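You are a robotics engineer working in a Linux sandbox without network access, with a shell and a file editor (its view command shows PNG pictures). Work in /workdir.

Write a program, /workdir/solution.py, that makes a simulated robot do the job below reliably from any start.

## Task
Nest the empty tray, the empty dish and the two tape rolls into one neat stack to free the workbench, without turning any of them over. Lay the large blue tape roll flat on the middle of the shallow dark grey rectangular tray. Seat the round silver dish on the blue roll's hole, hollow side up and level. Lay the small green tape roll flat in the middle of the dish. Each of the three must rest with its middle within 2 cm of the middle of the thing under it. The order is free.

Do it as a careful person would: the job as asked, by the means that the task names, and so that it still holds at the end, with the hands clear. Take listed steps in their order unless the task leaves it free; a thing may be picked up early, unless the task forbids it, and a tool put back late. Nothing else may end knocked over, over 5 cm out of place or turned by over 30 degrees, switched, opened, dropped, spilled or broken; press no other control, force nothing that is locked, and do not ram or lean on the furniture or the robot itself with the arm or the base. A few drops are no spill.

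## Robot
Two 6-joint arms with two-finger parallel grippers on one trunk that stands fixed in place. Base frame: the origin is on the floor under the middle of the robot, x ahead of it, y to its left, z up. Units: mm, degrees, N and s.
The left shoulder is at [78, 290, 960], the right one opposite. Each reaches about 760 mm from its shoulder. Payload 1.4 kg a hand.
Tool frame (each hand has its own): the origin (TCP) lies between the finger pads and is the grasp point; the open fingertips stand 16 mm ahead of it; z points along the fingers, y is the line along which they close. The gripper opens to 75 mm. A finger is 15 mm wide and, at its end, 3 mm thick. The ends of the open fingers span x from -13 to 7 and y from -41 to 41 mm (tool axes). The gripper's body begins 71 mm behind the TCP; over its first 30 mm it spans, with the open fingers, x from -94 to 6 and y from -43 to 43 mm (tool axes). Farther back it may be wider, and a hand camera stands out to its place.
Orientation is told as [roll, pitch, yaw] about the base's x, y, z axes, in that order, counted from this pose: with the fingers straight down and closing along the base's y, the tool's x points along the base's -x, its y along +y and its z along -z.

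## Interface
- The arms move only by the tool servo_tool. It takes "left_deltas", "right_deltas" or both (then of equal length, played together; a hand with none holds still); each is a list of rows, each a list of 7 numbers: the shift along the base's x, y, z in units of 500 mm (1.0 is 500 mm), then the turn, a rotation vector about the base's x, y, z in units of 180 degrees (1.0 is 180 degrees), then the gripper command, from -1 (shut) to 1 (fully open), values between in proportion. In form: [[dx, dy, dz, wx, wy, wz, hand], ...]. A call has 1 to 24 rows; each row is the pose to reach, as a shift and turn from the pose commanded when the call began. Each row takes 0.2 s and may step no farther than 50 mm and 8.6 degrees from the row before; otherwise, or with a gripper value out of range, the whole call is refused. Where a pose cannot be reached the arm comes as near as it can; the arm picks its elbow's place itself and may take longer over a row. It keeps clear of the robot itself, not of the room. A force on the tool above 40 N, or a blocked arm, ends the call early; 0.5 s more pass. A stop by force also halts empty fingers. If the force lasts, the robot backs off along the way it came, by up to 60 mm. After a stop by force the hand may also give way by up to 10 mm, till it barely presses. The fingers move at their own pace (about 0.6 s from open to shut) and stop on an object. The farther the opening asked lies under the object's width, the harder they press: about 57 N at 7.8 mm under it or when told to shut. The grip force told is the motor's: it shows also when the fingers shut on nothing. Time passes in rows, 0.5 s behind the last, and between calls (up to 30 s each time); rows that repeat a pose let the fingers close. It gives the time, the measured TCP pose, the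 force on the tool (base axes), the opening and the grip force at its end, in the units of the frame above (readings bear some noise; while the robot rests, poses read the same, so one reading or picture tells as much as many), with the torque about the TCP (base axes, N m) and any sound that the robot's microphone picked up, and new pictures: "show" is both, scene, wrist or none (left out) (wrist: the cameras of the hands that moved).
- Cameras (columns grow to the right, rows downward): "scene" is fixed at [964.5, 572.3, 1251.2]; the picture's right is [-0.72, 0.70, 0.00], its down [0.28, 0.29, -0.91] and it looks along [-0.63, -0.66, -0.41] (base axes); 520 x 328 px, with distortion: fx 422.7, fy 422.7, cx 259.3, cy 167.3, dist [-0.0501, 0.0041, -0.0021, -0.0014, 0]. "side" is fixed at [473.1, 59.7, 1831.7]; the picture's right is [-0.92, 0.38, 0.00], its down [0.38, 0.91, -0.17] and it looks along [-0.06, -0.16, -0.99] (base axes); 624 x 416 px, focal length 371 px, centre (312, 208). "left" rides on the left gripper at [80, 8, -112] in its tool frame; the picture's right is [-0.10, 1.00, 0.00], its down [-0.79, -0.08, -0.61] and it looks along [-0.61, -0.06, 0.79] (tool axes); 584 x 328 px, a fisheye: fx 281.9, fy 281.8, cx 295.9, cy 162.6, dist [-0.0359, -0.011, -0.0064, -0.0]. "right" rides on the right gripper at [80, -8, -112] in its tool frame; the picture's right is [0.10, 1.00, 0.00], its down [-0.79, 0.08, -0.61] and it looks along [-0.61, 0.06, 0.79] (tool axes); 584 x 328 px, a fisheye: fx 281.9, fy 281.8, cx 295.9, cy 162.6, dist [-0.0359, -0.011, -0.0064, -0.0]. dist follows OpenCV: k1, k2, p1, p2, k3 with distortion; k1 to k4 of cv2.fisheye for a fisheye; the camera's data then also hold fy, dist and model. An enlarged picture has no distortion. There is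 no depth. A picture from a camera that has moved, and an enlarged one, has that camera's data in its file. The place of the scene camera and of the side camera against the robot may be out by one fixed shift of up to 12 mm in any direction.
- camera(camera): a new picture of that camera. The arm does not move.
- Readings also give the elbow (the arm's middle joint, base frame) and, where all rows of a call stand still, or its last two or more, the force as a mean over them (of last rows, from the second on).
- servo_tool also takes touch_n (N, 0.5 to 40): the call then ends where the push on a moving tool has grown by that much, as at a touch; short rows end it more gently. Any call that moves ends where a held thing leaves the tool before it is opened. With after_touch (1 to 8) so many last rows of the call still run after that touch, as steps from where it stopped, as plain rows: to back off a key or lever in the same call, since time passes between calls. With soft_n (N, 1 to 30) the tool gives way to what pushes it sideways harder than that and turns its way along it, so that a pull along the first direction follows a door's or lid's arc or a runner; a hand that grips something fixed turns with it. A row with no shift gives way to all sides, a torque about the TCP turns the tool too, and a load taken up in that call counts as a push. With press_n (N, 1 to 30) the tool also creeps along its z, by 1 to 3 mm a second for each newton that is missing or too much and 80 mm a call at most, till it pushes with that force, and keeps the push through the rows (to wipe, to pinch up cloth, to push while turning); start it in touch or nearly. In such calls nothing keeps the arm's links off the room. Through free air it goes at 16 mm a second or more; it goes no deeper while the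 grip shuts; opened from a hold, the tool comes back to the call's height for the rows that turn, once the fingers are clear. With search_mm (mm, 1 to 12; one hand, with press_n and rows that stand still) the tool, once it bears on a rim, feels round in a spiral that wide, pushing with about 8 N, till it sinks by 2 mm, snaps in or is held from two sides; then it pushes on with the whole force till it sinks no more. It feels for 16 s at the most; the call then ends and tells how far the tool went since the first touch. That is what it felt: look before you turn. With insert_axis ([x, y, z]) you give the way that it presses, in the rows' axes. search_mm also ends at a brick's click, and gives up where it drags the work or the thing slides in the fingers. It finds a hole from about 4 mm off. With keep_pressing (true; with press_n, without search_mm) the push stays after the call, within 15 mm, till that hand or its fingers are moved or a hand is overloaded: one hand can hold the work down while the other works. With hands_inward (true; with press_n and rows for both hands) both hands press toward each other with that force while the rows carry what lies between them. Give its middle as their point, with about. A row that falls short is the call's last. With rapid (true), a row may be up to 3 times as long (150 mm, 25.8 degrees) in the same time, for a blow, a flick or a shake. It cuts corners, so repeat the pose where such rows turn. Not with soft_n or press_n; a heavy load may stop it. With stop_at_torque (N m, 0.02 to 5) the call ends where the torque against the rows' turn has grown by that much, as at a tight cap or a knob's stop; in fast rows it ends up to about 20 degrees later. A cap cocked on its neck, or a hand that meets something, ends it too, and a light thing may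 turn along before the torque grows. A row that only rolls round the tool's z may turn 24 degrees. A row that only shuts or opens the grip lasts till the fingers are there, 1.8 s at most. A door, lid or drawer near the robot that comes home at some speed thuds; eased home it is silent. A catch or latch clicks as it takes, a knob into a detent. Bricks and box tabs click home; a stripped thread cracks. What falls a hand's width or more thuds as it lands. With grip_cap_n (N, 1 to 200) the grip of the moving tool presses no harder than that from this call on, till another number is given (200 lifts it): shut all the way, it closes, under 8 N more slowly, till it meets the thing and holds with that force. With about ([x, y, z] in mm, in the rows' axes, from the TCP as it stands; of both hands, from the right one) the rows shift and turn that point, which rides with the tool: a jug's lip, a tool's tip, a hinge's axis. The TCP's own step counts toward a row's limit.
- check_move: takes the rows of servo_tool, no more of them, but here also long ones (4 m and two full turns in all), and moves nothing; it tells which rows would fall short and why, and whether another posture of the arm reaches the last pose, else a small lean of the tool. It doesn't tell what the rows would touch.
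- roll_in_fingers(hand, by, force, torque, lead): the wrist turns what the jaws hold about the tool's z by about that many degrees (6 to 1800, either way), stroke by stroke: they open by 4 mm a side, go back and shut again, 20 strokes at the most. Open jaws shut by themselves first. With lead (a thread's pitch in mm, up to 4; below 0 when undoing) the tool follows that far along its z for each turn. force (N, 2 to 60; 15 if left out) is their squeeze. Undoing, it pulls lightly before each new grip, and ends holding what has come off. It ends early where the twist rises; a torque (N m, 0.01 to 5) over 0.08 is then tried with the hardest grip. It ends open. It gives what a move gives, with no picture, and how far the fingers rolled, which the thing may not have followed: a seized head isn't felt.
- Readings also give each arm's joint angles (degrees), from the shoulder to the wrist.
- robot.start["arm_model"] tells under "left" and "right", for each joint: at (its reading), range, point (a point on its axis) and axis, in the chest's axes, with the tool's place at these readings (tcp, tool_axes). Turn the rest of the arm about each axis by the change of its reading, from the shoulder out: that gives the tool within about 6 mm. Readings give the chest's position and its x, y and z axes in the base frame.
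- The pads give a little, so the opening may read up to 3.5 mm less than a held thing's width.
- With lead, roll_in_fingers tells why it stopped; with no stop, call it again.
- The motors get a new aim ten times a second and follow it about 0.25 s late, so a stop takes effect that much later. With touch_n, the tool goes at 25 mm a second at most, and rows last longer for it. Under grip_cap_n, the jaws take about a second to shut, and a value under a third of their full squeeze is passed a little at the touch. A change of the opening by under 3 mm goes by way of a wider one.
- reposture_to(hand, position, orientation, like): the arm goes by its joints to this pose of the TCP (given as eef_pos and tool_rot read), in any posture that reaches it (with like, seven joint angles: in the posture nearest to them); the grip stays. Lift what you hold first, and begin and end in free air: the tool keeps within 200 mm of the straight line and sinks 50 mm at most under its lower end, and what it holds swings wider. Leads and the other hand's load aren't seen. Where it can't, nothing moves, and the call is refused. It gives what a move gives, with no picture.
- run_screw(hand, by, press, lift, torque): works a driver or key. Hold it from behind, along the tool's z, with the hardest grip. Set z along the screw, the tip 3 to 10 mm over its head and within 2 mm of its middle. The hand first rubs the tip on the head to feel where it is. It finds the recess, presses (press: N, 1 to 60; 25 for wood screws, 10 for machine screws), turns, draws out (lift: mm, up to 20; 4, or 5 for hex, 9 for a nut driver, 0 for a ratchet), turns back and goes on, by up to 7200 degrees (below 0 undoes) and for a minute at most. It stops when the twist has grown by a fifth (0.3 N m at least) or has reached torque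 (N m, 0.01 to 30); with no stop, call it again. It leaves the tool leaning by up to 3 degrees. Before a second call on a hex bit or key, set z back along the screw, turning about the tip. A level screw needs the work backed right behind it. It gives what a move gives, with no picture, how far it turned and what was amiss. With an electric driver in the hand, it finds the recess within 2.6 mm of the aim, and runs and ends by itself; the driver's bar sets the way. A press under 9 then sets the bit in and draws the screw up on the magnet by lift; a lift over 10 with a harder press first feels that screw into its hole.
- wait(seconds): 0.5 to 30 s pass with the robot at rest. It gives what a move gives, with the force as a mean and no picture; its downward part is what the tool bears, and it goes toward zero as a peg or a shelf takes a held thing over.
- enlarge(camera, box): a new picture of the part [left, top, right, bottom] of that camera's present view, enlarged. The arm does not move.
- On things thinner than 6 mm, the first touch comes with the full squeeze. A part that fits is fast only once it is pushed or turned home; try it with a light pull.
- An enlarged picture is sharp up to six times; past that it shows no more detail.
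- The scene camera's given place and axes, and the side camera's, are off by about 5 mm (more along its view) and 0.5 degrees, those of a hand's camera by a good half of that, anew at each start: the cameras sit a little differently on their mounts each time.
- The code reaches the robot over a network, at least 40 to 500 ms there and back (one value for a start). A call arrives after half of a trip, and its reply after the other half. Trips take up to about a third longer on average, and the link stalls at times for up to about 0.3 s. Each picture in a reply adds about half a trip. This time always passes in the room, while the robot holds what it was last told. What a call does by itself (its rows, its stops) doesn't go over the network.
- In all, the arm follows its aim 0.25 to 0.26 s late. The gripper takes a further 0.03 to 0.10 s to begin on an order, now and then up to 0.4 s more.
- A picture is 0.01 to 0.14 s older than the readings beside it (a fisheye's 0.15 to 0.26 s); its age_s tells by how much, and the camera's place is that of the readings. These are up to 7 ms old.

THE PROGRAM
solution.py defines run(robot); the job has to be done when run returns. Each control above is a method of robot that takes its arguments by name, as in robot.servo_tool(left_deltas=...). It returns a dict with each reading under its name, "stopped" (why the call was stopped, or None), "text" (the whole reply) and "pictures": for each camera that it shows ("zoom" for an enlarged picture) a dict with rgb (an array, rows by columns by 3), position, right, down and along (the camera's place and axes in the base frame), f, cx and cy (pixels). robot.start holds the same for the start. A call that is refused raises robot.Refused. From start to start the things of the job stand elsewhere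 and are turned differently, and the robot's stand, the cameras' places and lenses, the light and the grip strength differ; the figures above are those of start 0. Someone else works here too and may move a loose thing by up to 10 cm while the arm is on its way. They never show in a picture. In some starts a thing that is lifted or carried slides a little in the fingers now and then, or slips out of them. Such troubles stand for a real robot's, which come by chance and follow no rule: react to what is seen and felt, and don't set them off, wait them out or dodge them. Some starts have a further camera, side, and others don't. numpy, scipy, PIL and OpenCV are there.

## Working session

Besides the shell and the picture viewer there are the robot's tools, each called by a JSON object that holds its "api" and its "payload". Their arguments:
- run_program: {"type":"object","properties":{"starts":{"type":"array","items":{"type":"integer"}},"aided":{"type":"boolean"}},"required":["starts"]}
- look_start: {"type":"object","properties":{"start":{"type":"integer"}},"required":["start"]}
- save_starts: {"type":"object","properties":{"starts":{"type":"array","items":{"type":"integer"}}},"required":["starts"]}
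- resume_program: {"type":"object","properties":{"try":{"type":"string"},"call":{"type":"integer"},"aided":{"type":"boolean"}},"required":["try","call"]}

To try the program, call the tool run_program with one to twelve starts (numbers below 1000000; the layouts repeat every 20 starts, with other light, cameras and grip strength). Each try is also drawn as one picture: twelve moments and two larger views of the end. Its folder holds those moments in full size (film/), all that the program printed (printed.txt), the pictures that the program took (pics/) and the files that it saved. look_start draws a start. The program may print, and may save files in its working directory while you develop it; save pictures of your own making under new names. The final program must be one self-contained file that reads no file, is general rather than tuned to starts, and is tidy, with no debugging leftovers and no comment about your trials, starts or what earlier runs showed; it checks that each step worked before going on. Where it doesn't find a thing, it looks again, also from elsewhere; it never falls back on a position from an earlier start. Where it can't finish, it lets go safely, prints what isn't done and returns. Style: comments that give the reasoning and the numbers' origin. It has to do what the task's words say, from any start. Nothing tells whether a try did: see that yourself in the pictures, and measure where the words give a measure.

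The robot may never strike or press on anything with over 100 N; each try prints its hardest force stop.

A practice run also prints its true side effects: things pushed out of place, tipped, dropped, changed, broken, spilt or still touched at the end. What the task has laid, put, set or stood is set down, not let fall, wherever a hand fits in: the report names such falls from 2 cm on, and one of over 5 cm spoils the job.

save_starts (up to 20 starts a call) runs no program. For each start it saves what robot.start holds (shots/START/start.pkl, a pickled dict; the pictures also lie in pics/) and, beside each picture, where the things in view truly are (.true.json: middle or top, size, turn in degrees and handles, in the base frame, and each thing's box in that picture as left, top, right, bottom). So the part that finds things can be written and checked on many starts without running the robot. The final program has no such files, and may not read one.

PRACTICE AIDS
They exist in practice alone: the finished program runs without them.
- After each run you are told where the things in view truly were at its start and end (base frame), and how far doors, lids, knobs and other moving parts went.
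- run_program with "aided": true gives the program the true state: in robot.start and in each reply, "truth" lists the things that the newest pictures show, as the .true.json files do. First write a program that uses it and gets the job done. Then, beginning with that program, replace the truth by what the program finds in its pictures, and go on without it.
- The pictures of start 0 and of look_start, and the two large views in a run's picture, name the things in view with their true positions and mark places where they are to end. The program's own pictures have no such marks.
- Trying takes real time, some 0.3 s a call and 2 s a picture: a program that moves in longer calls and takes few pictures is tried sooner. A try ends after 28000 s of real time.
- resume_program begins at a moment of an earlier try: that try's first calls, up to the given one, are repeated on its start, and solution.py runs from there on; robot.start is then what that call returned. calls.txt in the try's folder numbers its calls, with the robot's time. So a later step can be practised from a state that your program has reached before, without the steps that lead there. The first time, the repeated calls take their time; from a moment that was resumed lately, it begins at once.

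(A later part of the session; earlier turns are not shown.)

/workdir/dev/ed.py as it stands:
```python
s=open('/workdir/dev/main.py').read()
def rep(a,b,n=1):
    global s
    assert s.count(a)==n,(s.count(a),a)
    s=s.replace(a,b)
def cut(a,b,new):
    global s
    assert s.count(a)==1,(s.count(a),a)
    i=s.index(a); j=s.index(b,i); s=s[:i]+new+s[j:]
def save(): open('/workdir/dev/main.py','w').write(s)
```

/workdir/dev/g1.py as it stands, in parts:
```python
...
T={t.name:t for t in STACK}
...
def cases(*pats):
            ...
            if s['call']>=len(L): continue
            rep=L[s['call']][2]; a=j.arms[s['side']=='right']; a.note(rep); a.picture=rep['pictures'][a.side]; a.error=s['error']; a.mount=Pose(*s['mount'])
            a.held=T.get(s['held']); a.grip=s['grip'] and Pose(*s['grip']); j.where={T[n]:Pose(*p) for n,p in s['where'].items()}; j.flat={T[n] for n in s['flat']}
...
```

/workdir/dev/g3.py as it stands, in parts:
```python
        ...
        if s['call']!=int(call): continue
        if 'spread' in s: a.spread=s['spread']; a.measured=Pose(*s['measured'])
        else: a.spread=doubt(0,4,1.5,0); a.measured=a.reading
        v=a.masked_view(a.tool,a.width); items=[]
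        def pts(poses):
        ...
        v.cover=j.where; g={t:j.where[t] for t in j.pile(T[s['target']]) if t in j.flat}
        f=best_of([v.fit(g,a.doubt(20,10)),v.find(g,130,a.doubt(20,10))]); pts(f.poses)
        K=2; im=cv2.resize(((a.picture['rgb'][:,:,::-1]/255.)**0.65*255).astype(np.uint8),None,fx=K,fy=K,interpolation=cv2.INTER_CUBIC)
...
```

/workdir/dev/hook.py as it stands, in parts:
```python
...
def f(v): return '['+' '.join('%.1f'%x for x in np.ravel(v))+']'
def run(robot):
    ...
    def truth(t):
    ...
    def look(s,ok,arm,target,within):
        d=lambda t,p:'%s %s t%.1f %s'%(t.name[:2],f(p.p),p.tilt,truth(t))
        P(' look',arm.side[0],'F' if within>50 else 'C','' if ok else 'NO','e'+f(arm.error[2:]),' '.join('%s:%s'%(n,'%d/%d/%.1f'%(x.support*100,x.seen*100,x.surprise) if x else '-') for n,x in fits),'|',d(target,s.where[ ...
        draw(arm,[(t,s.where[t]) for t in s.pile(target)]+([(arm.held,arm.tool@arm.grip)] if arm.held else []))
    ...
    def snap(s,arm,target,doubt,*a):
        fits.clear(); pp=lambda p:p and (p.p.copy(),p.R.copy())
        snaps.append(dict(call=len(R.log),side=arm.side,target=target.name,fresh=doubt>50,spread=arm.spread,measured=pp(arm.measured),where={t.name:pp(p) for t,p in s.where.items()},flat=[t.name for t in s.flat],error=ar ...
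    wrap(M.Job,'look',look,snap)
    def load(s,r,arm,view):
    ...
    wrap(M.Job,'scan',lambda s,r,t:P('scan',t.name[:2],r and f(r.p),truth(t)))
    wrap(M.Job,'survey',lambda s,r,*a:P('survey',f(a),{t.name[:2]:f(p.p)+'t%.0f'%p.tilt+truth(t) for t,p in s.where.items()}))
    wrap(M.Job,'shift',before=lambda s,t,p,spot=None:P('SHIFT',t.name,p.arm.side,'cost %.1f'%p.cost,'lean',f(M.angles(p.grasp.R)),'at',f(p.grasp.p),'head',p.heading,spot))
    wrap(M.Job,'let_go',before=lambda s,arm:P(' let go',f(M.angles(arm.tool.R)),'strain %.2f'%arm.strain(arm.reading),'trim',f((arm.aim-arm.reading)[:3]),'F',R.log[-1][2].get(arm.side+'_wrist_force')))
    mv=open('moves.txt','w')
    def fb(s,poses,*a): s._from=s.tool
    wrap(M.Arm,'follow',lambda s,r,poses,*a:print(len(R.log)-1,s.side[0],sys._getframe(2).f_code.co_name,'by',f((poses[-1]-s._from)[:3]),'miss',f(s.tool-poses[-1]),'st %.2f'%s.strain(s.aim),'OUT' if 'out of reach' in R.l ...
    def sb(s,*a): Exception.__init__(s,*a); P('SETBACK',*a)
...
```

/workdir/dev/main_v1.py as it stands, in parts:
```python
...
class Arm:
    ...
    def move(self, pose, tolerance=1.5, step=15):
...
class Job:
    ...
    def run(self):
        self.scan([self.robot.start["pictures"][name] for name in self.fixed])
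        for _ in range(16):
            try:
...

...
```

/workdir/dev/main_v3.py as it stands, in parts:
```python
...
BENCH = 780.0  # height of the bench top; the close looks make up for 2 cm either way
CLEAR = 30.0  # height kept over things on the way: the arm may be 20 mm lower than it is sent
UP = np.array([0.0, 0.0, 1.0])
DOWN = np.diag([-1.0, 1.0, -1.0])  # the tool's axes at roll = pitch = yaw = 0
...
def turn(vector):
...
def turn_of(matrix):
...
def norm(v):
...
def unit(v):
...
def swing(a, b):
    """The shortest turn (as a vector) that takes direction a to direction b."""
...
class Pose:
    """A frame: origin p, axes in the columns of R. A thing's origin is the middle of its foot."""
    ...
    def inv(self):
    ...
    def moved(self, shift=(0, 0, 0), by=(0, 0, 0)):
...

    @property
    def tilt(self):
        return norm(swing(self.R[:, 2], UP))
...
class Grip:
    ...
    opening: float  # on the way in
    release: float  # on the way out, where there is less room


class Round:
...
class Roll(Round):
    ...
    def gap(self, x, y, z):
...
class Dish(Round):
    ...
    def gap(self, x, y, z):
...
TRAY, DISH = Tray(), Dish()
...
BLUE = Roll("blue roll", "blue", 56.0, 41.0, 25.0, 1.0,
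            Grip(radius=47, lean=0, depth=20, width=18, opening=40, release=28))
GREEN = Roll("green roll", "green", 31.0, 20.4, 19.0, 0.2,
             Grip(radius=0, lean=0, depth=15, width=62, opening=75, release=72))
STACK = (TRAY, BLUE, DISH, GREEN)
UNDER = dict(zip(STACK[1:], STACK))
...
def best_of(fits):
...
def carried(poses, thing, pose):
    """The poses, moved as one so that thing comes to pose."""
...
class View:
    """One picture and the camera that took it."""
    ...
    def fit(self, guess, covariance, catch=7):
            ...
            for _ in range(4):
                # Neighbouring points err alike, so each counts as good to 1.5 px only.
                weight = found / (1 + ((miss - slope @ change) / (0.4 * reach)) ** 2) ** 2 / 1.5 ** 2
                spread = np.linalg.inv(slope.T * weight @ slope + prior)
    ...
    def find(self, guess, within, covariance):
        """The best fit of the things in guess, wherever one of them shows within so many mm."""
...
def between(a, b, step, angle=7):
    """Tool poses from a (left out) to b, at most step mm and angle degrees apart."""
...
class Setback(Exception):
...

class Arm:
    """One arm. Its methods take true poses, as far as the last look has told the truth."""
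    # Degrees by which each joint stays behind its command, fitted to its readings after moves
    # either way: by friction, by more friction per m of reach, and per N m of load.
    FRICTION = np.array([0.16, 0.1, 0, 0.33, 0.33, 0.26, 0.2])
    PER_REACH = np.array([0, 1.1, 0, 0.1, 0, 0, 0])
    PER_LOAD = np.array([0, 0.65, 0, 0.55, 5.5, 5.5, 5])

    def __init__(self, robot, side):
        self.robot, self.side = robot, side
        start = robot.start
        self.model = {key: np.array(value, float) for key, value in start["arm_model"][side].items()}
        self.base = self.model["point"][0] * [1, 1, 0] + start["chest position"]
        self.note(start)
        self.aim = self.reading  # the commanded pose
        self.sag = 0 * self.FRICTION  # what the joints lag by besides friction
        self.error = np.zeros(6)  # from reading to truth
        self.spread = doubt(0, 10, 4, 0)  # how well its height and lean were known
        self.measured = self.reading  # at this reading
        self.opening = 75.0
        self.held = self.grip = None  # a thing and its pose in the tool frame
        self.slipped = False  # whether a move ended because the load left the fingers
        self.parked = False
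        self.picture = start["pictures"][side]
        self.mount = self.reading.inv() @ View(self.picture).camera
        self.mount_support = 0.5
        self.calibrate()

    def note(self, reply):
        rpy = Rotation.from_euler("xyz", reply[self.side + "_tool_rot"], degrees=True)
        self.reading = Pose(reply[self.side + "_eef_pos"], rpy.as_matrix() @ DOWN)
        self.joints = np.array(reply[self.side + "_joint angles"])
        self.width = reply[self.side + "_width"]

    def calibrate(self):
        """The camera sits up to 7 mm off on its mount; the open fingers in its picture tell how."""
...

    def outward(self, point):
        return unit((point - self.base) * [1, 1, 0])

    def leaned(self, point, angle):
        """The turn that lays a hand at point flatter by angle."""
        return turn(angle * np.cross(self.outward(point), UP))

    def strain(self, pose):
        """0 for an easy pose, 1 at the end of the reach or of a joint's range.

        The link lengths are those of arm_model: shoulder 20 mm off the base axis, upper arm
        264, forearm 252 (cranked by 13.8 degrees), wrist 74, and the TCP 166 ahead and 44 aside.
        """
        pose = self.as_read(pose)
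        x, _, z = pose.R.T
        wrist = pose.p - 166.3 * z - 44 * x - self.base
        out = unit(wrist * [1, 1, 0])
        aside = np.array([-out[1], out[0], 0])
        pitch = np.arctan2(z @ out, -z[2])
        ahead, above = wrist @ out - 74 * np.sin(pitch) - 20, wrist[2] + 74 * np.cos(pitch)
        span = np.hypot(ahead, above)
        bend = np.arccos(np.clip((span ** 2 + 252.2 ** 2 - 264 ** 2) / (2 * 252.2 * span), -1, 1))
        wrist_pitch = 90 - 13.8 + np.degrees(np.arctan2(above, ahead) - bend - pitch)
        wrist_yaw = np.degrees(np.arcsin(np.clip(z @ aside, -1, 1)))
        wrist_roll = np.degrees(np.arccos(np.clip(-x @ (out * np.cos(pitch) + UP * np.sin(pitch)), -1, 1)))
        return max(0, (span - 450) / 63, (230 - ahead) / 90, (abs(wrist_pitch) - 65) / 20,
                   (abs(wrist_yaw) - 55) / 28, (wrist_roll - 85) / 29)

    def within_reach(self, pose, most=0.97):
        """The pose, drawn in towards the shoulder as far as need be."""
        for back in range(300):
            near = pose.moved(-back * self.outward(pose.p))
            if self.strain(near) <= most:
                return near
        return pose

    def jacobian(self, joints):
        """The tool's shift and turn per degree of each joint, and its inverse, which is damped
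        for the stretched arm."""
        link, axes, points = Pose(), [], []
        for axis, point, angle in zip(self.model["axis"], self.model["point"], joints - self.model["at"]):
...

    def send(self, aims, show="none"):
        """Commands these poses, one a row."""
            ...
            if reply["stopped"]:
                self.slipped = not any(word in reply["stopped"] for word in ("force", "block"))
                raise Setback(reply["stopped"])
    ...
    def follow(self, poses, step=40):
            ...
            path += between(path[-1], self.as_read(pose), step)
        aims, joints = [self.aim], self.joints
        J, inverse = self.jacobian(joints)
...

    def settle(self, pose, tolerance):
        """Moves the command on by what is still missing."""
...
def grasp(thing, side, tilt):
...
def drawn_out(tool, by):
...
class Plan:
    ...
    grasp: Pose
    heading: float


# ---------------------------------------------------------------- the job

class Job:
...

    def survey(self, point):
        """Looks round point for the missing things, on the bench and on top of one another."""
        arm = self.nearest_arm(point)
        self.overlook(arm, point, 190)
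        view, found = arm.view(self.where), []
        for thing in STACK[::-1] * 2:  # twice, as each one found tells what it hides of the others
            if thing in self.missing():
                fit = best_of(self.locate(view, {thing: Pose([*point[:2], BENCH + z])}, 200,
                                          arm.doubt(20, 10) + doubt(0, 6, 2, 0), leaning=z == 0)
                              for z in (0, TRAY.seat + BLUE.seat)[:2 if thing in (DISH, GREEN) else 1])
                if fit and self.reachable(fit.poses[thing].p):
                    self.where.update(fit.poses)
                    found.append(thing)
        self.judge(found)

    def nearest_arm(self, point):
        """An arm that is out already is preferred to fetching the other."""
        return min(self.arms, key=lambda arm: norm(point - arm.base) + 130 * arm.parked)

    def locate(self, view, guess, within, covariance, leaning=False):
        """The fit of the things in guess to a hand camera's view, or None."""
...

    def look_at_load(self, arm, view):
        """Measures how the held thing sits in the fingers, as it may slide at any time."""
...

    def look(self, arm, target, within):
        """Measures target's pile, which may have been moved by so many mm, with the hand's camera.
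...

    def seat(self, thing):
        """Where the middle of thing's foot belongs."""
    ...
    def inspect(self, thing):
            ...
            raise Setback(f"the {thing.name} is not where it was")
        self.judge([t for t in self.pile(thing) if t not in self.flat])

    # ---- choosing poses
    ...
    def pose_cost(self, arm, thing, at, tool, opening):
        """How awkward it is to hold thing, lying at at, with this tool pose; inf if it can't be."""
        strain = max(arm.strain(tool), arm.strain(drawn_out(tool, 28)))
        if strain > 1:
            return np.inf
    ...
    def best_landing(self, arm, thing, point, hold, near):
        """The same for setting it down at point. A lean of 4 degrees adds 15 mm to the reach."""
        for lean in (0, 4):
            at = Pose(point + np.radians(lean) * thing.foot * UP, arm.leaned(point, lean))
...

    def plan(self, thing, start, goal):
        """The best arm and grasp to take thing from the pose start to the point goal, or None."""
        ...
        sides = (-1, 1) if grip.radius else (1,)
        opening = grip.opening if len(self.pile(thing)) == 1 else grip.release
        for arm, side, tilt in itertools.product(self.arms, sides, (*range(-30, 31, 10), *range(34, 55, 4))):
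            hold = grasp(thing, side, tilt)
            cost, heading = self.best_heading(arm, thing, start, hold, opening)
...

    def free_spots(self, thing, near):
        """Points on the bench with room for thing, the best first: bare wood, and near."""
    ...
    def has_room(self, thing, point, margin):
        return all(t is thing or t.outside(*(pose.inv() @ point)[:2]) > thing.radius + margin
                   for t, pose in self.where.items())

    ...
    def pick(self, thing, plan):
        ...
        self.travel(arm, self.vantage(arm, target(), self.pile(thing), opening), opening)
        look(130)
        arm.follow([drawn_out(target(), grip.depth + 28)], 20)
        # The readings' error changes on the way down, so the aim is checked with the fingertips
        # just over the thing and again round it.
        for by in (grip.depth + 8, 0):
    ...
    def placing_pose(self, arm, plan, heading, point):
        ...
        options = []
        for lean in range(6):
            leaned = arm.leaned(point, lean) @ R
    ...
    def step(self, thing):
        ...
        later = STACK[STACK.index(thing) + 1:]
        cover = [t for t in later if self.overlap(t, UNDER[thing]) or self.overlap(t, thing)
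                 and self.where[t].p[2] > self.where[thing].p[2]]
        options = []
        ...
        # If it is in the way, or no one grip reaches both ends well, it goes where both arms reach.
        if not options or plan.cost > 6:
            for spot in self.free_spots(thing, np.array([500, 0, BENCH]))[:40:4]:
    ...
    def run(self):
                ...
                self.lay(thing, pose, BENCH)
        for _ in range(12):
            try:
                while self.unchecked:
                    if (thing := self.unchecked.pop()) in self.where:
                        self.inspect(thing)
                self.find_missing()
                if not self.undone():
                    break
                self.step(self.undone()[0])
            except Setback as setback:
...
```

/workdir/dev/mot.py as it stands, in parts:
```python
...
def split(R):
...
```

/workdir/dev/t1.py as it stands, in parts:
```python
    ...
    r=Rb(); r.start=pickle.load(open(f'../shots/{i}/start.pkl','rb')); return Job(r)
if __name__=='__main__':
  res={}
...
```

```bash
cd /workdir/dev; cat > e3.py <<'EOF'
from ed import *
cut('''class Arm:''','''    def calibrate(self):''','''class Arm:
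    """One arm. Its methods take true poses, as far as its looks have told the truth."""
    # Degrees by which each joint stays behind its command, fitted to its readings after moves
    # either way: by friction, by more friction per m of reach, and per N m of load.
    FRICTION = np.array([0.16, 0.1, 0.33, 0.33, 0.26, 0.2])
    PER_REACH = np.array([0, 1.1, 0.1, 0, 0, 0])
    PER_LOAD = np.array([0, 0.65, 0.55, 5.5, 5.5, 5])
    # Each joint truly stands off its reading by a fixed angle, which a Kalman filter learns from
    # the looks. This covariance gives the 2 to 6 degrees at the hand that the manual names.
    OFFSETS = np.diag(np.square([0.8, 1, 1.5, 3, 1.3, 3.2]))

    def __init__(self, robot, side):
        self.robot, self.side = robot, side
        start = robot.start
        self.base = np.multiply(start["arm_model"][side]["point"][0], [1, 1, 0]) + start["chest position"]
        self.note(start)
        self.aim = self.reading  # the commanded pose
        self.sag = np.zeros(6)  # what the joints lag by besides friction
        self.offsets, self.spread = np.zeros(6), self.OFFSETS
        self.opening = 75.0
        self.held = self.grip = None  # a thing and its pose in the tool frame
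        self.slipped = False  # whether a move ended because the load left the fingers
        self.parked = False
        self.picture = start["pictures"][side]
        self.mount = self.reading.inv() @ View(self.picture).camera
        self.mount_support = 0.5
        self.calibrate()

    def note(self, reply):
        rpy = Rotation.from_euler("xyz", reply[self.side + "_tool_rot"], degrees=True)
        self.reading = Pose(reply[self.side + "_eef_pos"], rpy.as_matrix() @ DOWN)
        self.width = reply[self.side + "_width"]

''')
cut('''    @property
    def tool(self):''','''    def send(self''','''    def outward(self, point):
        return unit((point - self.base) * [1, 1, 0])

    def leaned(self, point, angle):
        """The turn that lays a hand at point flatter by angle."""
        return turn(angle * np.cross(self.outward(point), UP))

    def posture(self, reading):
        """The strain, and the joints' places and axes, at this reading of the tool's pose.

        The strain is 0 for an easy pose and 1 at the end of the reach or of a joint's range.
        The link lengths are those of arm_model: shoulder 20 mm off the base axis, upper arm
        264, forearm 252 (cranked by 13.8 degrees), wrist 74, and the TCP 166 ahead and 44 aside.
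        """
        x, _, z = reading.R.T
        wrist = reading.p - 166.3 * z - 44 * x
        out = self.outward(wrist)
        aside = np.array([-out[1], out[0], 0])
        pitch = np.arctan2(z @ out, -z[2])
        across = out * np.cos(pitch) + UP * np.sin(pitch)
        shoulder, pivot = self.base + 20 * out, wrist - 74 * (out * np.sin(pitch) - UP * np.cos(pitch))
        ahead, above = (pivot - shoulder) @ out, (pivot - shoulder)[2]
        span = np.hypot(ahead, above)
        slope = np.arctan2(above, ahead) - np.arccos(
            np.clip((span ** 2 + 252.2 ** 2 - 264 ** 2) / (2 * 252.2 * span), -1, 1))
        elbow = pivot - 252.2 * (out * np.cos(slope) + UP * np.sin(slope))
        wrist_pitch = 90 - 13.8 + np.degrees(slope - pitch)
        wrist_yaw = np.degrees(np.arcsin(np.clip(z @ aside, -1, 1)))
        wrist_roll = np.degrees(np.arccos(np.clip(-x @ across, -1, 1)))
        strain = max(0, (span - 450) / 63, (230 - ahead) / 90, (abs(wrist_pitch) - 65) / 20,
                     (abs(wrist_yaw) - 55) / 28, (wrist_roll - 85) / 29)
        return strain, [self.base, shoulder, elbow, pivot, wrist, wrist], [UP, aside, aside, aside, across, z]

    def jacobian(self, reading, point):
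        """The shift of point, riding with the tool, and its turn, per degree of each joint."""
        _, places, axes = self.posture(reading)
        return np.c_[np.radians(np.cross(axes, point - places)), axes].T

    def effect(self, reading, point):
        """How the joints' offsets show at point. Sideways they don't matter, since the things
        are measured by the same readings."""
        return self.jacobian(reading, point) * np.array([0, 0, 1, 1, 1, 1])[:, None]

    def error(self, reading):
        return self.effect(reading, reading.p) @ self.offsets

    @property
    def tool(self):
        return self.reading + self.error(self.reading)

    def as_read(self, pose, rounds=3):
        reading = pose
        for _ in range(rounds):
            reading = pose + -self.error(reading)
        return reading

    def doubt(self, point):
        """How far off a level thing at point may appear in height, lean and heading."""
        effect = self.effect(self.reading, point)
        return effect @ self.spread @ effect.T + doubt(0, 0.7, 0.2, 1)

    def correct(self, point, off, spread):
        """Learns from such a thing's appearing off in height, lean and perhaps heading."""
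        rows = slice(2, 2 + len(off))
        if off @ np.linalg.solve(self.doubt(point)[rows, rows], off) > 16:  # what was learnt is wrong
            self.spread = self.spread + self.OFFSETS / 4
        expected = self.doubt(point)[rows, rows]
        gain = self.spread @ self.effect(self.reading, point)[rows].T @ np.linalg.inv(expected)
        self.offsets = self.offsets - gain @ off
        self.spread = self.spread - gain @ (expected - spread[rows, rows]) @ gain.T

    def strain(self, pose):
        return self.posture(self.as_read(pose, 1))[0]

    def drawn_in(self, reading, most):
        """The shift towards the shoulder that brings the strain down to most."""
        shifts = -np.arange(300)[:, None] * self.outward(reading.p)
        return next((s for s in shifts if self.posture(Pose(reading.p + s, reading.R))[0] <= most), shifts[0])

    def within_reach(self, pose, most=0.97):
        return pose.moved(self.drawn_in(self.as_read(pose), most))

    def steering(self, reading):
        """The Jacobian at the tool and its inverse, which is damped for the stretched arm."""
        J = self.jacobian(reading, reading.p)
        return J, np.linalg.solve(J.T @ J + 0.02 * np.eye(6), J.T)

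''')
cut('''        aims, joints = [self.aim], self.joints''','''    def settle(self''','''        aims, turned = [self.aim], np.zeros(6)
        J, inverse = self.steering(self.reading)
        lag = inverse @ (self.aim - self.reading)
        rest = (self.aim - self.reading) - J @ lag
        for a, b in zip(path, path[1:]):
            way = inverse @ (b - a)
            lever = np.degrees(J[2]) / 1000
            lack = (self.sag + self.PER_LOAD * lever * (self.held.weight if self.held else 0)
                    + np.sign(way) * (self.FRICTION + self.PER_REACH * abs(lever)) - lag)
            # A missing lead is made up at once; one that has proved needful fades slowly.
            lag = lag + lack * (1 - np.exp(-abs(way) / np.where(lack * way > 0, 0.25, 2)))
            rest = rest * np.exp(-norm(way) / 10)
            turned += abs(way)
            J, inverse = self.steering(b)
            aim = b + (J @ lag + rest)
            aims += between(aims[-1], aim.moved(self.drawn_in(aim, 1.03)), 48, 8.4)  # the limits of a row
        # The joints' play, about 0.3 degrees, may lie the other way after a move.
        self.spread = self.spread + np.diag(0.3 ** 2 * np.minimum(turned / 30, 1))
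        self.send(aims[1:])
        unforeseen = np.clip(inverse @ (self.aim - self.reading) - lag, -0.6, 0.6)
        self.sag = np.clip(self.sag + 0.3 * (1 - np.exp(-turned)) * unforeseen, -SAG, SAG)

''')
rep('''UP = np.array''','''SAG = 0.8
UP = np.array''')
rep('''self.slipped = not any(word in reply["stopped"] for word in ("force", "block"))''','''self.slipped |= "left the tool" in reply["stopped"]''')
# things
rep('''    release: float  # on the way out, where there is less room
''','''    release: float  # on the way out, where there is less room
    give: int = 0  # how far it may lean as it is set down; a degree adds 4 mm to the reach
''')
rep('''opening=75, release=72))''','''opening=75, release=72, give=5))''')
rep('''"""The same for setting it down at point. A lean of 4 degrees adds 15 mm to the reach."""
        for lean in (0, 4):''','''"""The same for setting it down at point."""
        for lean in sorted({0, thing.grip.give}):''')
rep('''for lean in range(6):''','''for lean in range(arm.held.grip.give + 1):''')
rep('''        strain = max(arm.strain(tool), arm.strain(drawn_out(tool, 28)))
        if strain > 1:''','''        if arm.posture(tool)[0] > 1.7:  # out of the question, whatever the joints' offsets
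            return np.inf
        strain = max(arm.strain(tool), arm.strain(drawn_out(tool, 28)))
        if strain > 1:''')
rep('''    heading: float

''','''    heading: float
    goal: np.ndarray

''')
cut('''    def plan(self, thing, start, goal):''','''    def free_spots''','''    def opening_for(self, thing):
        return thing.grip.opening if len(self.pile(thing)) == 1 else thing.grip.release

    def plan_with(self, arm, hold, thing, start, goal):
        cost, heading = self.best_heading(arm, thing, start, hold, self.opening_for(thing))
        if cost < np.inf:
            cost += self.best_landing(arm, thing, goal, hold, heading)[0]
        # The camera looks down best with the hand nearly upright.
        tilt = np.degrees(np.arcsin(hold.R[0, 2]))
        return Plan(cost + ((tilt - 10) / 30) ** 2, arm, hold, heading, goal)

    def plan(self, thing, start, goal):
        """The best arm and grasp to take thing from the pose start to the point goal, or None."""
        sides = (-1, 1) if thing.grip.radius else (1,)
        tilts = (*range(-30, 31, 10), *range(34, 55, 4))
        best = min((self.plan_with(arm, grasp(thing, side, tilt), thing, start, goal)
                    for arm, side, tilt in itertools.product(self.arms, sides, tilts)), key=lambda p: p.cost)
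        return best if best.cost < np.inf else None

''')
cut('''    def survey(self''','''    def nearest_arm''','''    def survey(self, point):
        """Looks round point for the missing things, on the bench and on top of one another."""
        arm = self.nearest_arm(point)
        self.overlook(arm, point, 190)
        view = arm.view(self.where)
        for thing in list(self.where):  # its neighbours are measured in the same picture
            if thing is self.pile(thing)[0] and norm((self.where[thing].p - point)[:2]) < 220:
                self.anchor(arm, view, self.pile(thing), 40)
        covariance = arm.doubt(point) + doubt(20, 5, 2, 10)
        for thing in STACK[::-1] * 2:  # twice, as each one found tells what it hides of the others
            if thing in self.missing():
                heights = (0, TRAY.seat + BLUE.seat) if thing in (DISH, GREEN) else (0,)
                fit = self.locate_loose(view, thing, [Pose([*point[:2], BENCH + z]) for z in heights],
                                        200, covariance)
                if fit and self.reachable(fit.poses[thing].p):
                    self.where.update(fit.poses)
                    self.unchecked.append(thing)

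''')
cut('''    def locate(self''','''    def look_at_load''','''    def locate(self, view, guess, within, covariance):
        """The fit of the things in guess to a hand camera's view, or None."""
        fit = view.fit(guess, covariance)
        merit = fit.merit if fit else 0
        if merit < 0.85:
            other = view.find(guess, within, covariance + doubt(10, 4, 1, 5))
            if other and other.merit > merit + 0.04:
                fit, merit = other, other.merit
        return fit if merit > 0.62 else None

    def locate_loose(self, view, thing, guesses, within, covariance):
        """The same for a thing that may lean. A ring's picture fits two leans, so one is only
        believed where it fits clearly better and has the thing resting on something."""
        fit = best_of(self.locate(view, {thing: guess}, within, covariance) for guess in guesses)
        if thing is TRAY or fit and fit.merit > 0.7:
            return fit
        fits = [view.find({thing: Pose(guesses[0].p + 0.7 * lean * UP, turn(lean * axis))},
                          within, covariance + doubt(10, 6, 6, 0))
                for lean, axis in itertools.product((12, 26), Round.out[::9])]
        return best_of(f for f in fits if f and f.merit > (fit.merit + 0.1 if fit else 0.62)
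                       and self.rests(thing, f.poses[thing])) or fit

    def rests(self, thing, pose):
        """Whether thing, lying at pose, touches something and runs through nothing, to 8 mm."""
        corners = thing.corners()
        points = pose @ np.concatenate([corners * [k, k, k == 1] for k in (1, 0.8, 0.6, 0.4)])
        return abs(min(self.gap(points, thing), points[:, 2].min() - BENCH)) < 8

    def overlap(self, a, b):
        """Whether one lies over the other, if only with its edge."""
        if {a, b} <= self.flat and self.where[a].p[2] == self.where[b].p[2]:
            return False
        if a is TRAY:
            a, b = b, a
        return self.outside(b, self.where[a].p) < a.radius - 2

    def outside(self, thing, point):
        return thing.outside(*(self.where[thing].inv() @ point)[:2])

    def pile(self, thing):
        """The thing and all that lie over or under it, or over or under those."""
        pile = [thing]
        for member in pile:
            pile += [t for t in self.where if t not in pile and self.overlap(t, member)]
        return sorted(pile, key=STACK.index)

''')
cut('''    def look(self, arm''','''    def seat(self''','''    def anchor(self, arm, view, pile, within):
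        """Finds the part of pile that is known to lie level at a known height, fitted as one.
        It shows how far the arm's readings are off. Returns False if it is not there."""
        level = [t for t in pile if t in self.flat]
        if not level:
            return True
        first, known = level[0], self.where[level[0]]
        covariance = arm.doubt(known.p) + doubt(within / 6, 0, 0, 0)
        poses = {t: self.where[t] for t in level + pile}
        fit = self.locate(view, poses, within, covariance)
        if len(level) < len(pile):  # the whole pile is easier to find, the level part is truer
            shift = (fit.poses[first].p - known.p) * [1, 1, 0] if fit else np.zeros(3)
            view.cover = self.where | {t: pose.moved(shift) for t, pose in poses.items()}
            fit = self.locate(view, {t: view.cover[t] for t in level}, 10 if fit else within, covariance) or fit
            view.cover = self.where
        if not fit:
            return False
        seen, believed = fit.poses[first], arm.tool
        lean = swing(UP, seen.R[:, 2])
        off = np.r_[seen.p[2] - known.p[2], lean[:2], turn_of(turn(-lean) @ seen.R @ known.R.T)[2]]
        # The tray's heading shows the hand's, unless someone has moved the tray.
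        unmoved = first is TRAY and off[3] ** 2 < 10 * covariance[5, 5] and norm(seen.p - known.p) < 45
        arm.correct(seen.p, off if unmoved else off[:3], fit.spread)
        view.camera = arm.tool @ arm.mount
        self.lay(first, arm.tool @ believed.inv() @ seen, known.p[2])
        self.where.update(carried(poses, first, self.where[first]))
        return True

    def look(self, arm, target, within):
        """Measures target's pile, which may have been moved by so many mm, with the hand's
        camera. Returns whether target is there."""
        view = arm.view(self.where)
        if arm.held:
            self.look_at_load(arm, view)
        pile = self.pile(target)
        if not self.anchor(arm, view, pile, within):
            return False
        if self.flat & set(pile):
            within = 30
        there = {}
        for thing in pile[::-1]:  # then each by itself, from the top down
            pose = self.where[thing]
            if thing not in self.flat:
                fit = self.locate_loose(view, thing, [pose], within, arm.doubt(pose.p) + doubt(8, 4, 4, 3))
                there[thing] = bool(fit)
                if fit:
                    self.where[thing] = fit.poses[thing] if thing is TRAY else without_spin(fit.poses[thing])
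            elif len(pile) > 1 and (fit := view.fit({thing: pose}, doubt(3, 1, 0.5, 1))):
                there[thing] = fit.support > 0.45 or fit.seen < 0.35
                if fit.merit > 0.7 and fit.seen > 0.35:
                    self.lay(thing, fit.poses[thing], pose.p[2])
        return there.get(target, True)

    def judge(self, thing):
        """Decides from its measured pose whether thing lies level, and on what."""
        pose, pile = self.where[thing], self.pile(thing)
        z = max((self.where[t].p[2] + t.seat for t in pile if t in self.flat
                 and self.outside(t, pose.p) < 0 and self.where[t].p[2] < pose.p[2] + 5), default=BENCH)
        if thing is TRAY or len(pile) == 1 and pose.tilt < 12:
            self.lay(thing, pose, BENCH)
        # Caught on the tray's rim, the blue roll leans by 5 degrees or more, the others by 10.
        elif pose.tilt < (3.2 if thing is BLUE else 6) and abs(pose.p[2] - z) < 8:
            self.lay(thing, pose, z)

''')
rep('''        self.judge([t for t in self.pile(thing) if t not in self.flat])
''','''        for member in sorted(set(self.pile(thing)) - self.flat, key=lambda t: (t is not TRAY, self.where[t].p[2])):
            self.judge(member)
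''')
rep('''        return all(t is thing or t.outside(*(pose.inv() @ point)[:2]) > thing.radius + margin
                   for t, pose in self.where.items())''','''        return all(t is thing or self.outside(t, point) > thing.radius + margin for t in self.where)''')
rep('''        opening = grip.opening if len(self.pile(thing)) == 1 else grip.release

''','''        opening = self.opening_for(thing)

''')
rep('''        look(130)
''','''        look(130)
        if self.plan_with(arm, plan.grasp, thing, self.where[thing], plan.goal).cost > plan.cost + 1.2:
            raise Setback(f"the {arm.side} arm reaches less far than planned")
''')
rep('''        cover = [t for t in later if self.overlap(t, UNDER[thing]) or self.overlap(t, thing)
                 and self.where[t].p[2] > self.where[thing].p[2]]''','''        cover = [t for t in later if self.outside(t, goal) < thing.radius - 5
                 or self.overlap(t, thing) and self.where[t].p[2] > self.where[thing].p[2]]''')
rep('''plan.cost > 6:''','''plan.cost > 4.5:''')
rep('''                while self.unchecked:
                    if (thing := self.unchecked.pop()) in self.where:
                        self.inspect(thing)
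                self.find_missing()
''','''                self.find_missing()
                while self.unchecked:
                    self.inspect(self.unchecked.pop())
''')
rep('''range(12):''','''range(16):''')
rep('''if {a, b} <= self.flat and self.where[a].p[2] == self.where[b].p[2]:''','''if {a, b} <= self.flat and abs(self.where[a].p[2] - self.where[b].p[2]) < 1:''')
rep('''so each counts as good to 1.5 px only.''','''so each counts as good to 2 px only.''')
rep('''** 2) ** 2 / 1.5 ** 2''','''** 2) ** 2 / 2 ** 2''')
save()
EOF
python3 e3.py
python3 - <<'EOF'
s=open('hook.py').read()
s=s.replace("'e'+f(arm.error[2:])","'de'+f((arm.tool-arm._t0)[2:])")
s=s.replace("fits.clear(); pp=","fits.clear(); arm._t0=arm.tool; pp=").replace("spread=arm.spread,measured=pp(arm.measured),","P=arm.spread,offsets=arm.offsets,").replace("error=arm.error.copy(),","")
s=s.replace("s.strain(s.aim)","s.posture(s.aim)[0],f(s.sag)").replace("arm.strain(arm.reading)","arm.posture(arm.reading)[0]")
s=s.replace("{t.name[:2]:f(p.p)+'t%.0f'%p.tilt+truth(t) for t,p in s.where.items()}","{t.name[:2]:f(p.p)+'t%.0f'%p.tilt+truth(t) for t,p in s.where.items() if t not in s.flat}")
open('hook.py','w').write(s)
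s=open('g1.py').read().split("if __name__")[0].replace("a.error=s['error'];","a.offsets=s['offsets']; a.spread=s['P'];")
open('g1.py','w').write(s)
s=open('g3.py').read()
s=s.replace("        if 'spread' in s: a.spread=s['spread']; a.measured=Pose(*s['measured'])\n        else: a.spread=doubt(0,4,1.5,0); a.measured=a.reading\n","").replace("a.doubt(20,10)","a.doubt(j.where[T[s['target']]].p)+doubt(20,2,1,5)")
open('g3.py','w').write(s)
EOF
python3 - <<'EOF'
from t1 import *
import main_v3 as V
j=job(0)
for a in j.arms:
    o=V.Arm(j.robot,a.side); print(np.c_[a.steering(a.reading)[0],o.jacobian(o.joints)[0][:,[0,1,3,4,5,6]]])
EOF
time python3 t6.py 10 12
```

```text
[[ 2.7  0.7 -3.2 -3.7  1.4  0.  -2.7  0.7 -3.2 -3.7  1.4 -0. ]
 [ 4.2 -0.4  1.8  2.   2.5  0.8 -4.2 -0.4  1.8  2.   2.5 -0.8]
 [-0.  -4.6 -3.7  0.7 -0.4 -0.  -0.  -4.6 -3.7  0.7 -0.4  0. ]
 [ 0.   0.5  0.5  0.5  0.9 -0.   0.   0.5  0.5  0.5  0.9  0. ]
 [ 0.   0.9  0.9  0.9 -0.5 -0.   0.   0.9  0.9  0.9 -0.5  0. ]
 [ 1.   0.   0.   0.   0.  -1.  -1.   0.   0.   0.   0.   1. ]]
[[ 2.9  0.7 -3.2 -3.5  1.6  0.   2.9  0.7 -3.2 -3.5 -1.6  0. ]
 [ 3.5 -0.4  2.1  2.3  2.4  0.8  3.6 -0.4  2.1  2.3 -2.4  0.8]
 [-0.  -4.2 -3.8  0.6 -0.5 -0.  -0.  -4.2 -3.8  0.6  0.5 -0. ]
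 [ 0.   0.5  0.5  0.5  0.8 -0.   0.   0.5  0.5  0.5 -0.8 -0. ]
 [ 0.   0.8  0.8  0.8 -0.5 -0.   0.   0.8  0.8  0.8  0.5 -0. ]
 [ 1.   0.   0.   0.   0.  -1.   1.   0.   0.  -0.  -0.  -1. ]]
10 [640  43]  | bl r c2.9 [  0 -50] h32>48 st0.18>0.56 | di l c0.7 [-31  -9] h24>48 st0.00>0.00 | gr l c2.0 [  0 -46] h0>-24 st0.00>0.34 1
12 [694  34]  | bl None | di l c1.4 [-32 -27] h0>40 st0.00>0.36 | gr l c10.9 [  0 -50] h0>-176 st0.00>5.89 2
real	0m3.506s
user	0m3.627s
sys	0m0.076s
```

{"api": "run_program", "payload": {"starts": [9,10,11,16,17,18,19], "aided": true}}

```text
start 9: the program ran to its end; ended at 173 s after 112 calls; force stops 0; side effects: none; picture: runs/013_start9/film.png
truly, at the start (base frame, mm): masking tape middle [654.0, -340.0, 792.0], turned -174.0 degrees; antistatic tray middle [575.0, -55.0, 788.0], turned -68.0 degrees; screw dish middle [484.0, 317.0, 794.0], turned 24.0 degrees; insulating tape middle [383.0, -259.0, 789.0], turned -107.0 degrees
truly, at the end (base frame, mm): masking tape middle [576.0, -52.0, 798.0], turned -112.0 degrees; antistatic tray middle [575.0, -55.0, 788.0], turned -68.0 degrees; screw dish middle [575.0, -51.0, 825.0], turned 36.0 degrees; insulating tape middle [576.0, -53.0, 826.0], turned -51.0 degrees
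truly, parts that move: spare plug latch turns from 0 (shut) to 14 (open) degrees: -0 at the start, -0 to -0 on the way, -0 at the end; six-pin plug latch turns from 0 (shut) to 14 (open) degrees: -0 at the start, -0 to -0 on the way, -0 at the end; bench socket switch turns from -12 (shut) to 12 (open) degrees: -12 at the start, -12 to -12 on the way, -12 at the end; power supply switch turns from -12 (shut) to 12 (open) degrees: -12 at the start, -12 to -12 on the way, -12 at the end
Looking again: the dish lies elsewhere than planned
The stack is complete.

start 10: the program ran to its end; ended at 235 s after 173 calls; force stops 0; side effects: none; picture: runs/013_start10/film.png
truly, at the start (base frame, mm): masking tape middle [686.0, -125.0, 792.0], turned -20.0 degrees; antistatic tray middle [640.0, 43.0, 788.0], turned 85.0 degrees; screw dish middle [510.0, 368.0, 794.0], turned 114.0 degrees; insulating tape middle [428.0, -56.0, 789.0], turned 48.0 degrees; six-pin plug middle [660.0, -490.0, 785.0], turned -90.0 degrees; spare eight-pin plug middle [658.0, -396.0, 785.0], turned -90.0 degrees; two-pin plug middle [661.0, -506.0, 785.0], turned -90.0 degrees
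truly, at the end (base frame, mm): masking tape middle [650.0, 80.0, 798.0], turned 17.0 degrees; antistatic tray middle [649.0, 80.0, 788.0], turned 69.0 degrees; screw dish middle [649.0, 80.0, 825.0], turned 140.0 degrees; insulating tape middle [648.0, 81.0, 826.0], turned 33.0 degrees
truly, parts that move: bench socket switch turns from -12 (shut) to 12 (open) degrees: -12 at the start, -12 to -12 on the way, -12 at the end; power supply switch turns from -12 (shut) to 12 (open) degrees: -12 at the start, -12 to -12 on the way, -12 at the end
Looking again: the right arm reaches less far than planned
Looking again: stopped in row 1 (left hand): the held thing left the tool; the commanded pose is now the measured one
Looking again: stopped in row 8 (left hand): the held thing left the tool; the commanded pose is now the measured one
The stack is complete.

start 11: the program ran to its end; ended at 167 s after 104 calls; force stops 0; side effects: none; picture: runs/013_start11/film.png
truly, at the start (base frame, mm): masking tape middle [405.0, -258.0, 792.0], turned 158.0 degrees; antistatic tray middle [565.0, -12.0, 788.0], turned 32.0 degrees; screw dish middle [514.0, 294.0, 794.0], turned -5.0 degrees; insulating tape middle [381.0, -4.0, 789.0], turned 113.0 degrees; wall plug middle [660.0, 370.0, 835.0], turned -90.0 degrees; spare eight-pin plug middle [608.0, -446.0, 785.0], turned -90.0 degrees; six-pin plug middle [610.0, -540.0, 785.0], turned -90.0 degrees; two-pin plug middle [611.0, -556.0, 785.0], turned -90.0 degrees; mains lead middle [711.0, 157.0, 790.0]; spare plug lead middle [641.0, -490.0, 784.0]; spare plug lead middle [644.0, -488.0, 783.0]; spare plug lead middle [646.0, -487.0, 782.0]; spare plug lead middle [648.0, -485.0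, 782.0]; usb stick middle [605.0, -665.0, 784.0], turned -160.0 degrees; bench socket switch middle [738.0, 370.0, 827.0], turned to -12.0 degrees (shut -12.0, open 12.0)
truly, at the end (base frame, mm): masking tape middle [567.0, -9.0, 798.0], turned 137.0 degrees; antistatic tray middle [565.0, -12.0, 788.0], turned 32.0 degrees; screw dish middle [570.0, -12.0, 825.0], turned -1.0 degrees; insulating tape middle [569.0, -13.0, 826.0], turned 136.0 degrees; spare eight-pin plug middle [608.0, -446.0, 785.0], turned -90.0 degrees; six-pin plug middle [610.0, -540.0, 785.0], turned -90.0 degrees; two-pin plug middle [611.0, -556.0, 785.0], turned -90.0 degrees; wall plug middle [660.0, 370.0, 835.0], turned -90.0 degrees; spare plug lead middle [641.0, -490.0, 784.0]; spare plug lead middle [644.0, -488.0, 783.0]; spare plug lead middle [646.0, -487.0, 782.0]; spare plug lead middle [648.0, -485.0, 782.0]
truly, parts that move: bench socket switch turns from -12 (shut) to 12 (open) degrees: -12 at the start, -12 to -12 on the way, -12 at the end; power supply switch turns from -12 (shut) to 12 (open) degrees: -12 at the start, -12 to -12 on the way, -12 at the end; six-pin plug latch turns from 0 (shut) to 14 (open) degrees: -0 at the start, -0 to -0 on the way, -0 at the end; spare plug latch turns from 0 (shut) to 14 (open) degrees: -0 at the start, -0 to -0 on the way, -0 at the end
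The stack is complete.

start 16: the program ran to its end; ended at 172 s after 106 calls; force stops 0; side effects: none; picture: runs/013_start16/film.png
truly, at the start (base frame, mm): masking tape middle [641.0, -127.0, 792.0], turned -78.0 degrees; antistatic tray middle [499.0, 83.0, 788.0], turned -89.0 degrees; screw dish middle [558.0, 341.0, 794.0], turned 156.0 degrees; insulating tape middle [408.0, -90.0, 789.0], turned 98.0 degrees; six-pin plug middle [660.0, -490.0, 785.0], turned -90.0 degrees; spare eight-pin plug middle [658.0, -396.0, 785.0], turned -90.0 degrees
truly, at the end (base frame, mm): masking tape middle [501.0, 86.0, 798.0], turned -63.0 degrees; antistatic tray middle [499.0, 83.0, 788.0], turned -89.0 degrees; screw dish middle [500.0, 87.0, 825.0], turned 159.0 degrees; insulating tape middle [500.0, 88.0, 826.0], turned 97.0 degrees
truly, parts that move: bench socket switch turns from -12 (shut) to 12 (open) degrees: -12 at the start, -12 to -12 on the way, -12 at the end
The stack is complete.

start 17: the program ran to its end; ended at 396 s after 271 calls; force stops 0; side effects: none; picture: runs/013_start17/film.png
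truly, at the start (base frame, mm): masking tape middle [504.0, -235.0, 792.0], turned -168.0 degrees; antistatic tray middle [646.0, 25.0, 788.0], turned -7.0 degrees; screw dish middle [408.0, 295.0, 794.0], turned -23.0 degrees; insulating tape middle [335.0, -31.0, 789.0], turned -95.0 degrees; six-pin plug middle [610.0, -490.0, 785.0], turned -90.0 degrees; spare eight-pin plug middle [608.0, -396.0, 785.0], turned -90.0 degrees; two-pin plug middle [611.0, -506.0, 785.0], turned -90.0 degrees; spare plug lead middle [641.0, -440.0, 784.0]; usb stick middle [605.0, -615.0, 784.0], turned -160.0 degrees; spare plug lead middle [644.0, -438.0, 783.0]; spare plug lead middle [646.0, -437.0, 782.0]; spare plug lead middle [648.0, -435.0, 782.0]
truly, at the end (base frame, mm): masking tape middle [645.0, 27.0, 798.0], turned -146.0 degrees; antistatic tray middle [646.0, 25.0, 788.0], turned -7.0 degrees; screw dish middle [643.0, 27.0, 825.0], turned 11.0 degrees; insulating tape middle [335.0, -31.0, 789.0], turned -95.0 degrees; spare eight-pin plug middle [608.0, -396.0, 785.0], turned -90.0 degrees; six-pin plug middle [610.0, -490.0, 785.0], turned -90.0 degrees; two-pin plug middle [611.0, -506.0, 785.0], turned -90.0 degrees; wall plug middle [660.0, 420.0, 835.0], turned -90.0 degrees; spare plug lead middle [641.0, -440.0, 784.0]; spare plug lead middle [644.0, -438.0, 783.0]; spare plug lead middle [646.0, -437.0, 782.0]; spare plug lead middle [648.0, -435.0, 782.0]; usb stick middle [605.0, -615.0, 784.0], turned -160.0 degrees
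truly, parts that move: power supply switch turns from -12 (shut) to 12 (open) degrees: -12 at the start, -12 to -12 on the way, -12 at the end; bench socket switch turns from -12 (shut) to 12 (open) degrees: -12 at the start, -12 to -12 on the way, -12 at the end; spare plug latch turns from 0 (shut) to 14 (open) degrees: -0 at the start, -0 to -0 on the way, -0 at the end; six-pin plug latch turns from 0 (shut) to 14 (open) degrees: -0 at the start, -0 to -0 on the way, -0 at the end
Looking again: the blue roll lies elsewhere than planned
Looking again: the left arm did not get where it was sent
Looking again: the left arm did not get where it was sent
Looking again: the left arm did not get where it was sent
Looking again: the left arm did not get where it was sent
Looking again: the left arm did not get where it was sent
Looking again: the left arm did not get where it was sent
Looking again: the left arm did not get where it was sent
Looking again: the left arm did not get where it was sent
Looking again: the left arm did not get where it was sent
Looking again: the left arm did not get where it was sent
Looking again: the left arm did not get where it was sent
Looking again: the left arm did not get where it was sent
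Looking again: the left arm did not get where it was sent
Not done: the green roll is not seated on the dish.

start 18: the program ran to its end; ended at 180 s after 108 calls; force stops 0; side effects: none; picture: runs/013_start18/film.png
truly, at the start (base frame, mm): masking tape middle [605.0, -252.0, 792.0], turned -59.0 degrees; antistatic tray middle [560.0, 27.0, 788.0], turned 147.0 degrees; screw dish middle [375.0, 298.0, 794.0], turned 163.0 degrees; insulating tape middle [391.0, -75.0, 789.0], turned 29.0 degrees; six-pin plug middle [610.0, -490.0, 785.0], turned -90.0 degrees; two-pin plug middle [611.0, -506.0, 785.0], turned -90.0 degrees; spare eight-pin plug middle [608.0, -396.0, 785.0], turned -90.0 degrees; usb stick middle [605.0, -615.0, 784.0], turned -160.0 degrees; spare plug lead middle [641.0, -440.0, 784.0]; spare plug lead middle [644.0, -438.0, 783.0]; spare plug lead middle [646.0, -437.0, 782.0]; spare plug lead middle [648.0, -435.0, 782.0]
truly, at the end (base frame, mm): masking tape middle [561.0, 29.0, 798.0], turned -38.0 degrees; antistatic tray middle [560.0, 27.0, 788.0], turned 147.0 degrees; screw dish middle [563.0, 28.0, 825.0], turned 172.0 degrees; insulating tape middle [563.0, 30.0, 826.0], turned 7.0 degrees; spare eight-pin plug middle [608.0, -396.0, 785.0], turned -90.0 degrees; six-pin plug middle [610.0, -490.0, 785.0], turned -90.0 degrees; two-pin plug middle [611.0, -506.0, 785.0], turned -90.0 degrees; spare plug lead middle [641.0, -440.0, 784.0]; spare plug lead middle [644.0, -438.0, 783.0]; spare plug lead middle [646.0, -437.0, 782.0]; spare plug lead middle [648.0, -435.0, 782.0]; usb stick middle [605.0, -615.0, 784.0], turned -160.0 degrees
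truly, parts that move: power supply switch turns from -12 (shut) to 12 (open) degrees: -12 at the start, -12 to -12 on the way, -12 at the end; spare plug latch turns from 0 (shut) to 14 (open) degrees: -0 at the start, -0 to -0 on the way, -0 at the end; six-pin plug latch turns from 0 (shut) to 14 (open) degrees: -0 at the start, -0 to -0 on the way, -0 at the end; bench socket switch turns from -12 (shut) to 12 (open) degrees: -12 at the start, -12 to -12 on the way, -12 at the end
Looking again: the blue roll is not where it was
The stack is complete.

start 19: the program ran to its end; ended at 143 s after 96 calls; force stops 0; side effects: none; picture: runs/013_start19/film.png
truly, at the start (base frame, mm): masking tape middle [537.0, -150.0, 792.0], turned -36.0 degrees; antistatic tray middle [629.0, 65.0, 788.0], turned 65.0 degrees; screw dish middle [362.0, 324.0, 794.0], turned -169.0 degrees; insulating tape middle [374.0, 14.0, 789.0], turned 125.0 degrees; six-pin plug middle [610.0, -440.0, 785.0], turned -90.0 degrees; spare eight-pin plug middle [608.0, -346.0, 785.0], turned -90.0 degrees; usb stick middle [605.0, -565.0, 784.0], turned -160.0 degrees; spare plug lead middle [641.0, -390.0, 784.0]; spare plug lead middle [644.0, -388.0, 783.0]; spare plug lead middle [646.0, -387.0, 782.0]; spare plug lead middle [648.0, -385.0, 782.0]
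truly, at the end (base frame, mm): masking tape middle [632.0, 63.0, 798.0], turned 6.0 degrees; antistatic tray middle [629.0, 65.0, 788.0], turned 65.0 degrees; screw dish middle [633.0, 64.0, 825.0], turned -141.0 degrees; insulating tape middle [634.0, 65.0, 826.0], turned 101.0 degrees; six-pin plug middle [610.0, -440.0, 785.0], turned -90.0 degrees; spare eight-pin plug middle [608.0, -346.0, 785.0], turned -90.0 degrees; usb stick middle [605.0, -565.0, 784.0], turned -160.0 degrees; wall plug middle [660.0, 470.0, 835.0], turned -90.0 degrees; spare plug lead middle [641.0, -390.0, 784.0]; spare plug lead middle [644.0, -388.0, 783.0]; spare plug lead middle [646.0, -387.0, 782.0]; spare plug lead middle [648.0, -385.0, 782.0]
truly, parts that move: power supply switch turns from -12 (shut) to 12 (open) degrees: -12 at the start, -12 to -12 on the way, -12 at the end; bench socket switch turns from -12 (shut) to 12 (open) degrees: -12 at the start, -12 to -12 on the way, -12 at the end
The stack is complete.
```

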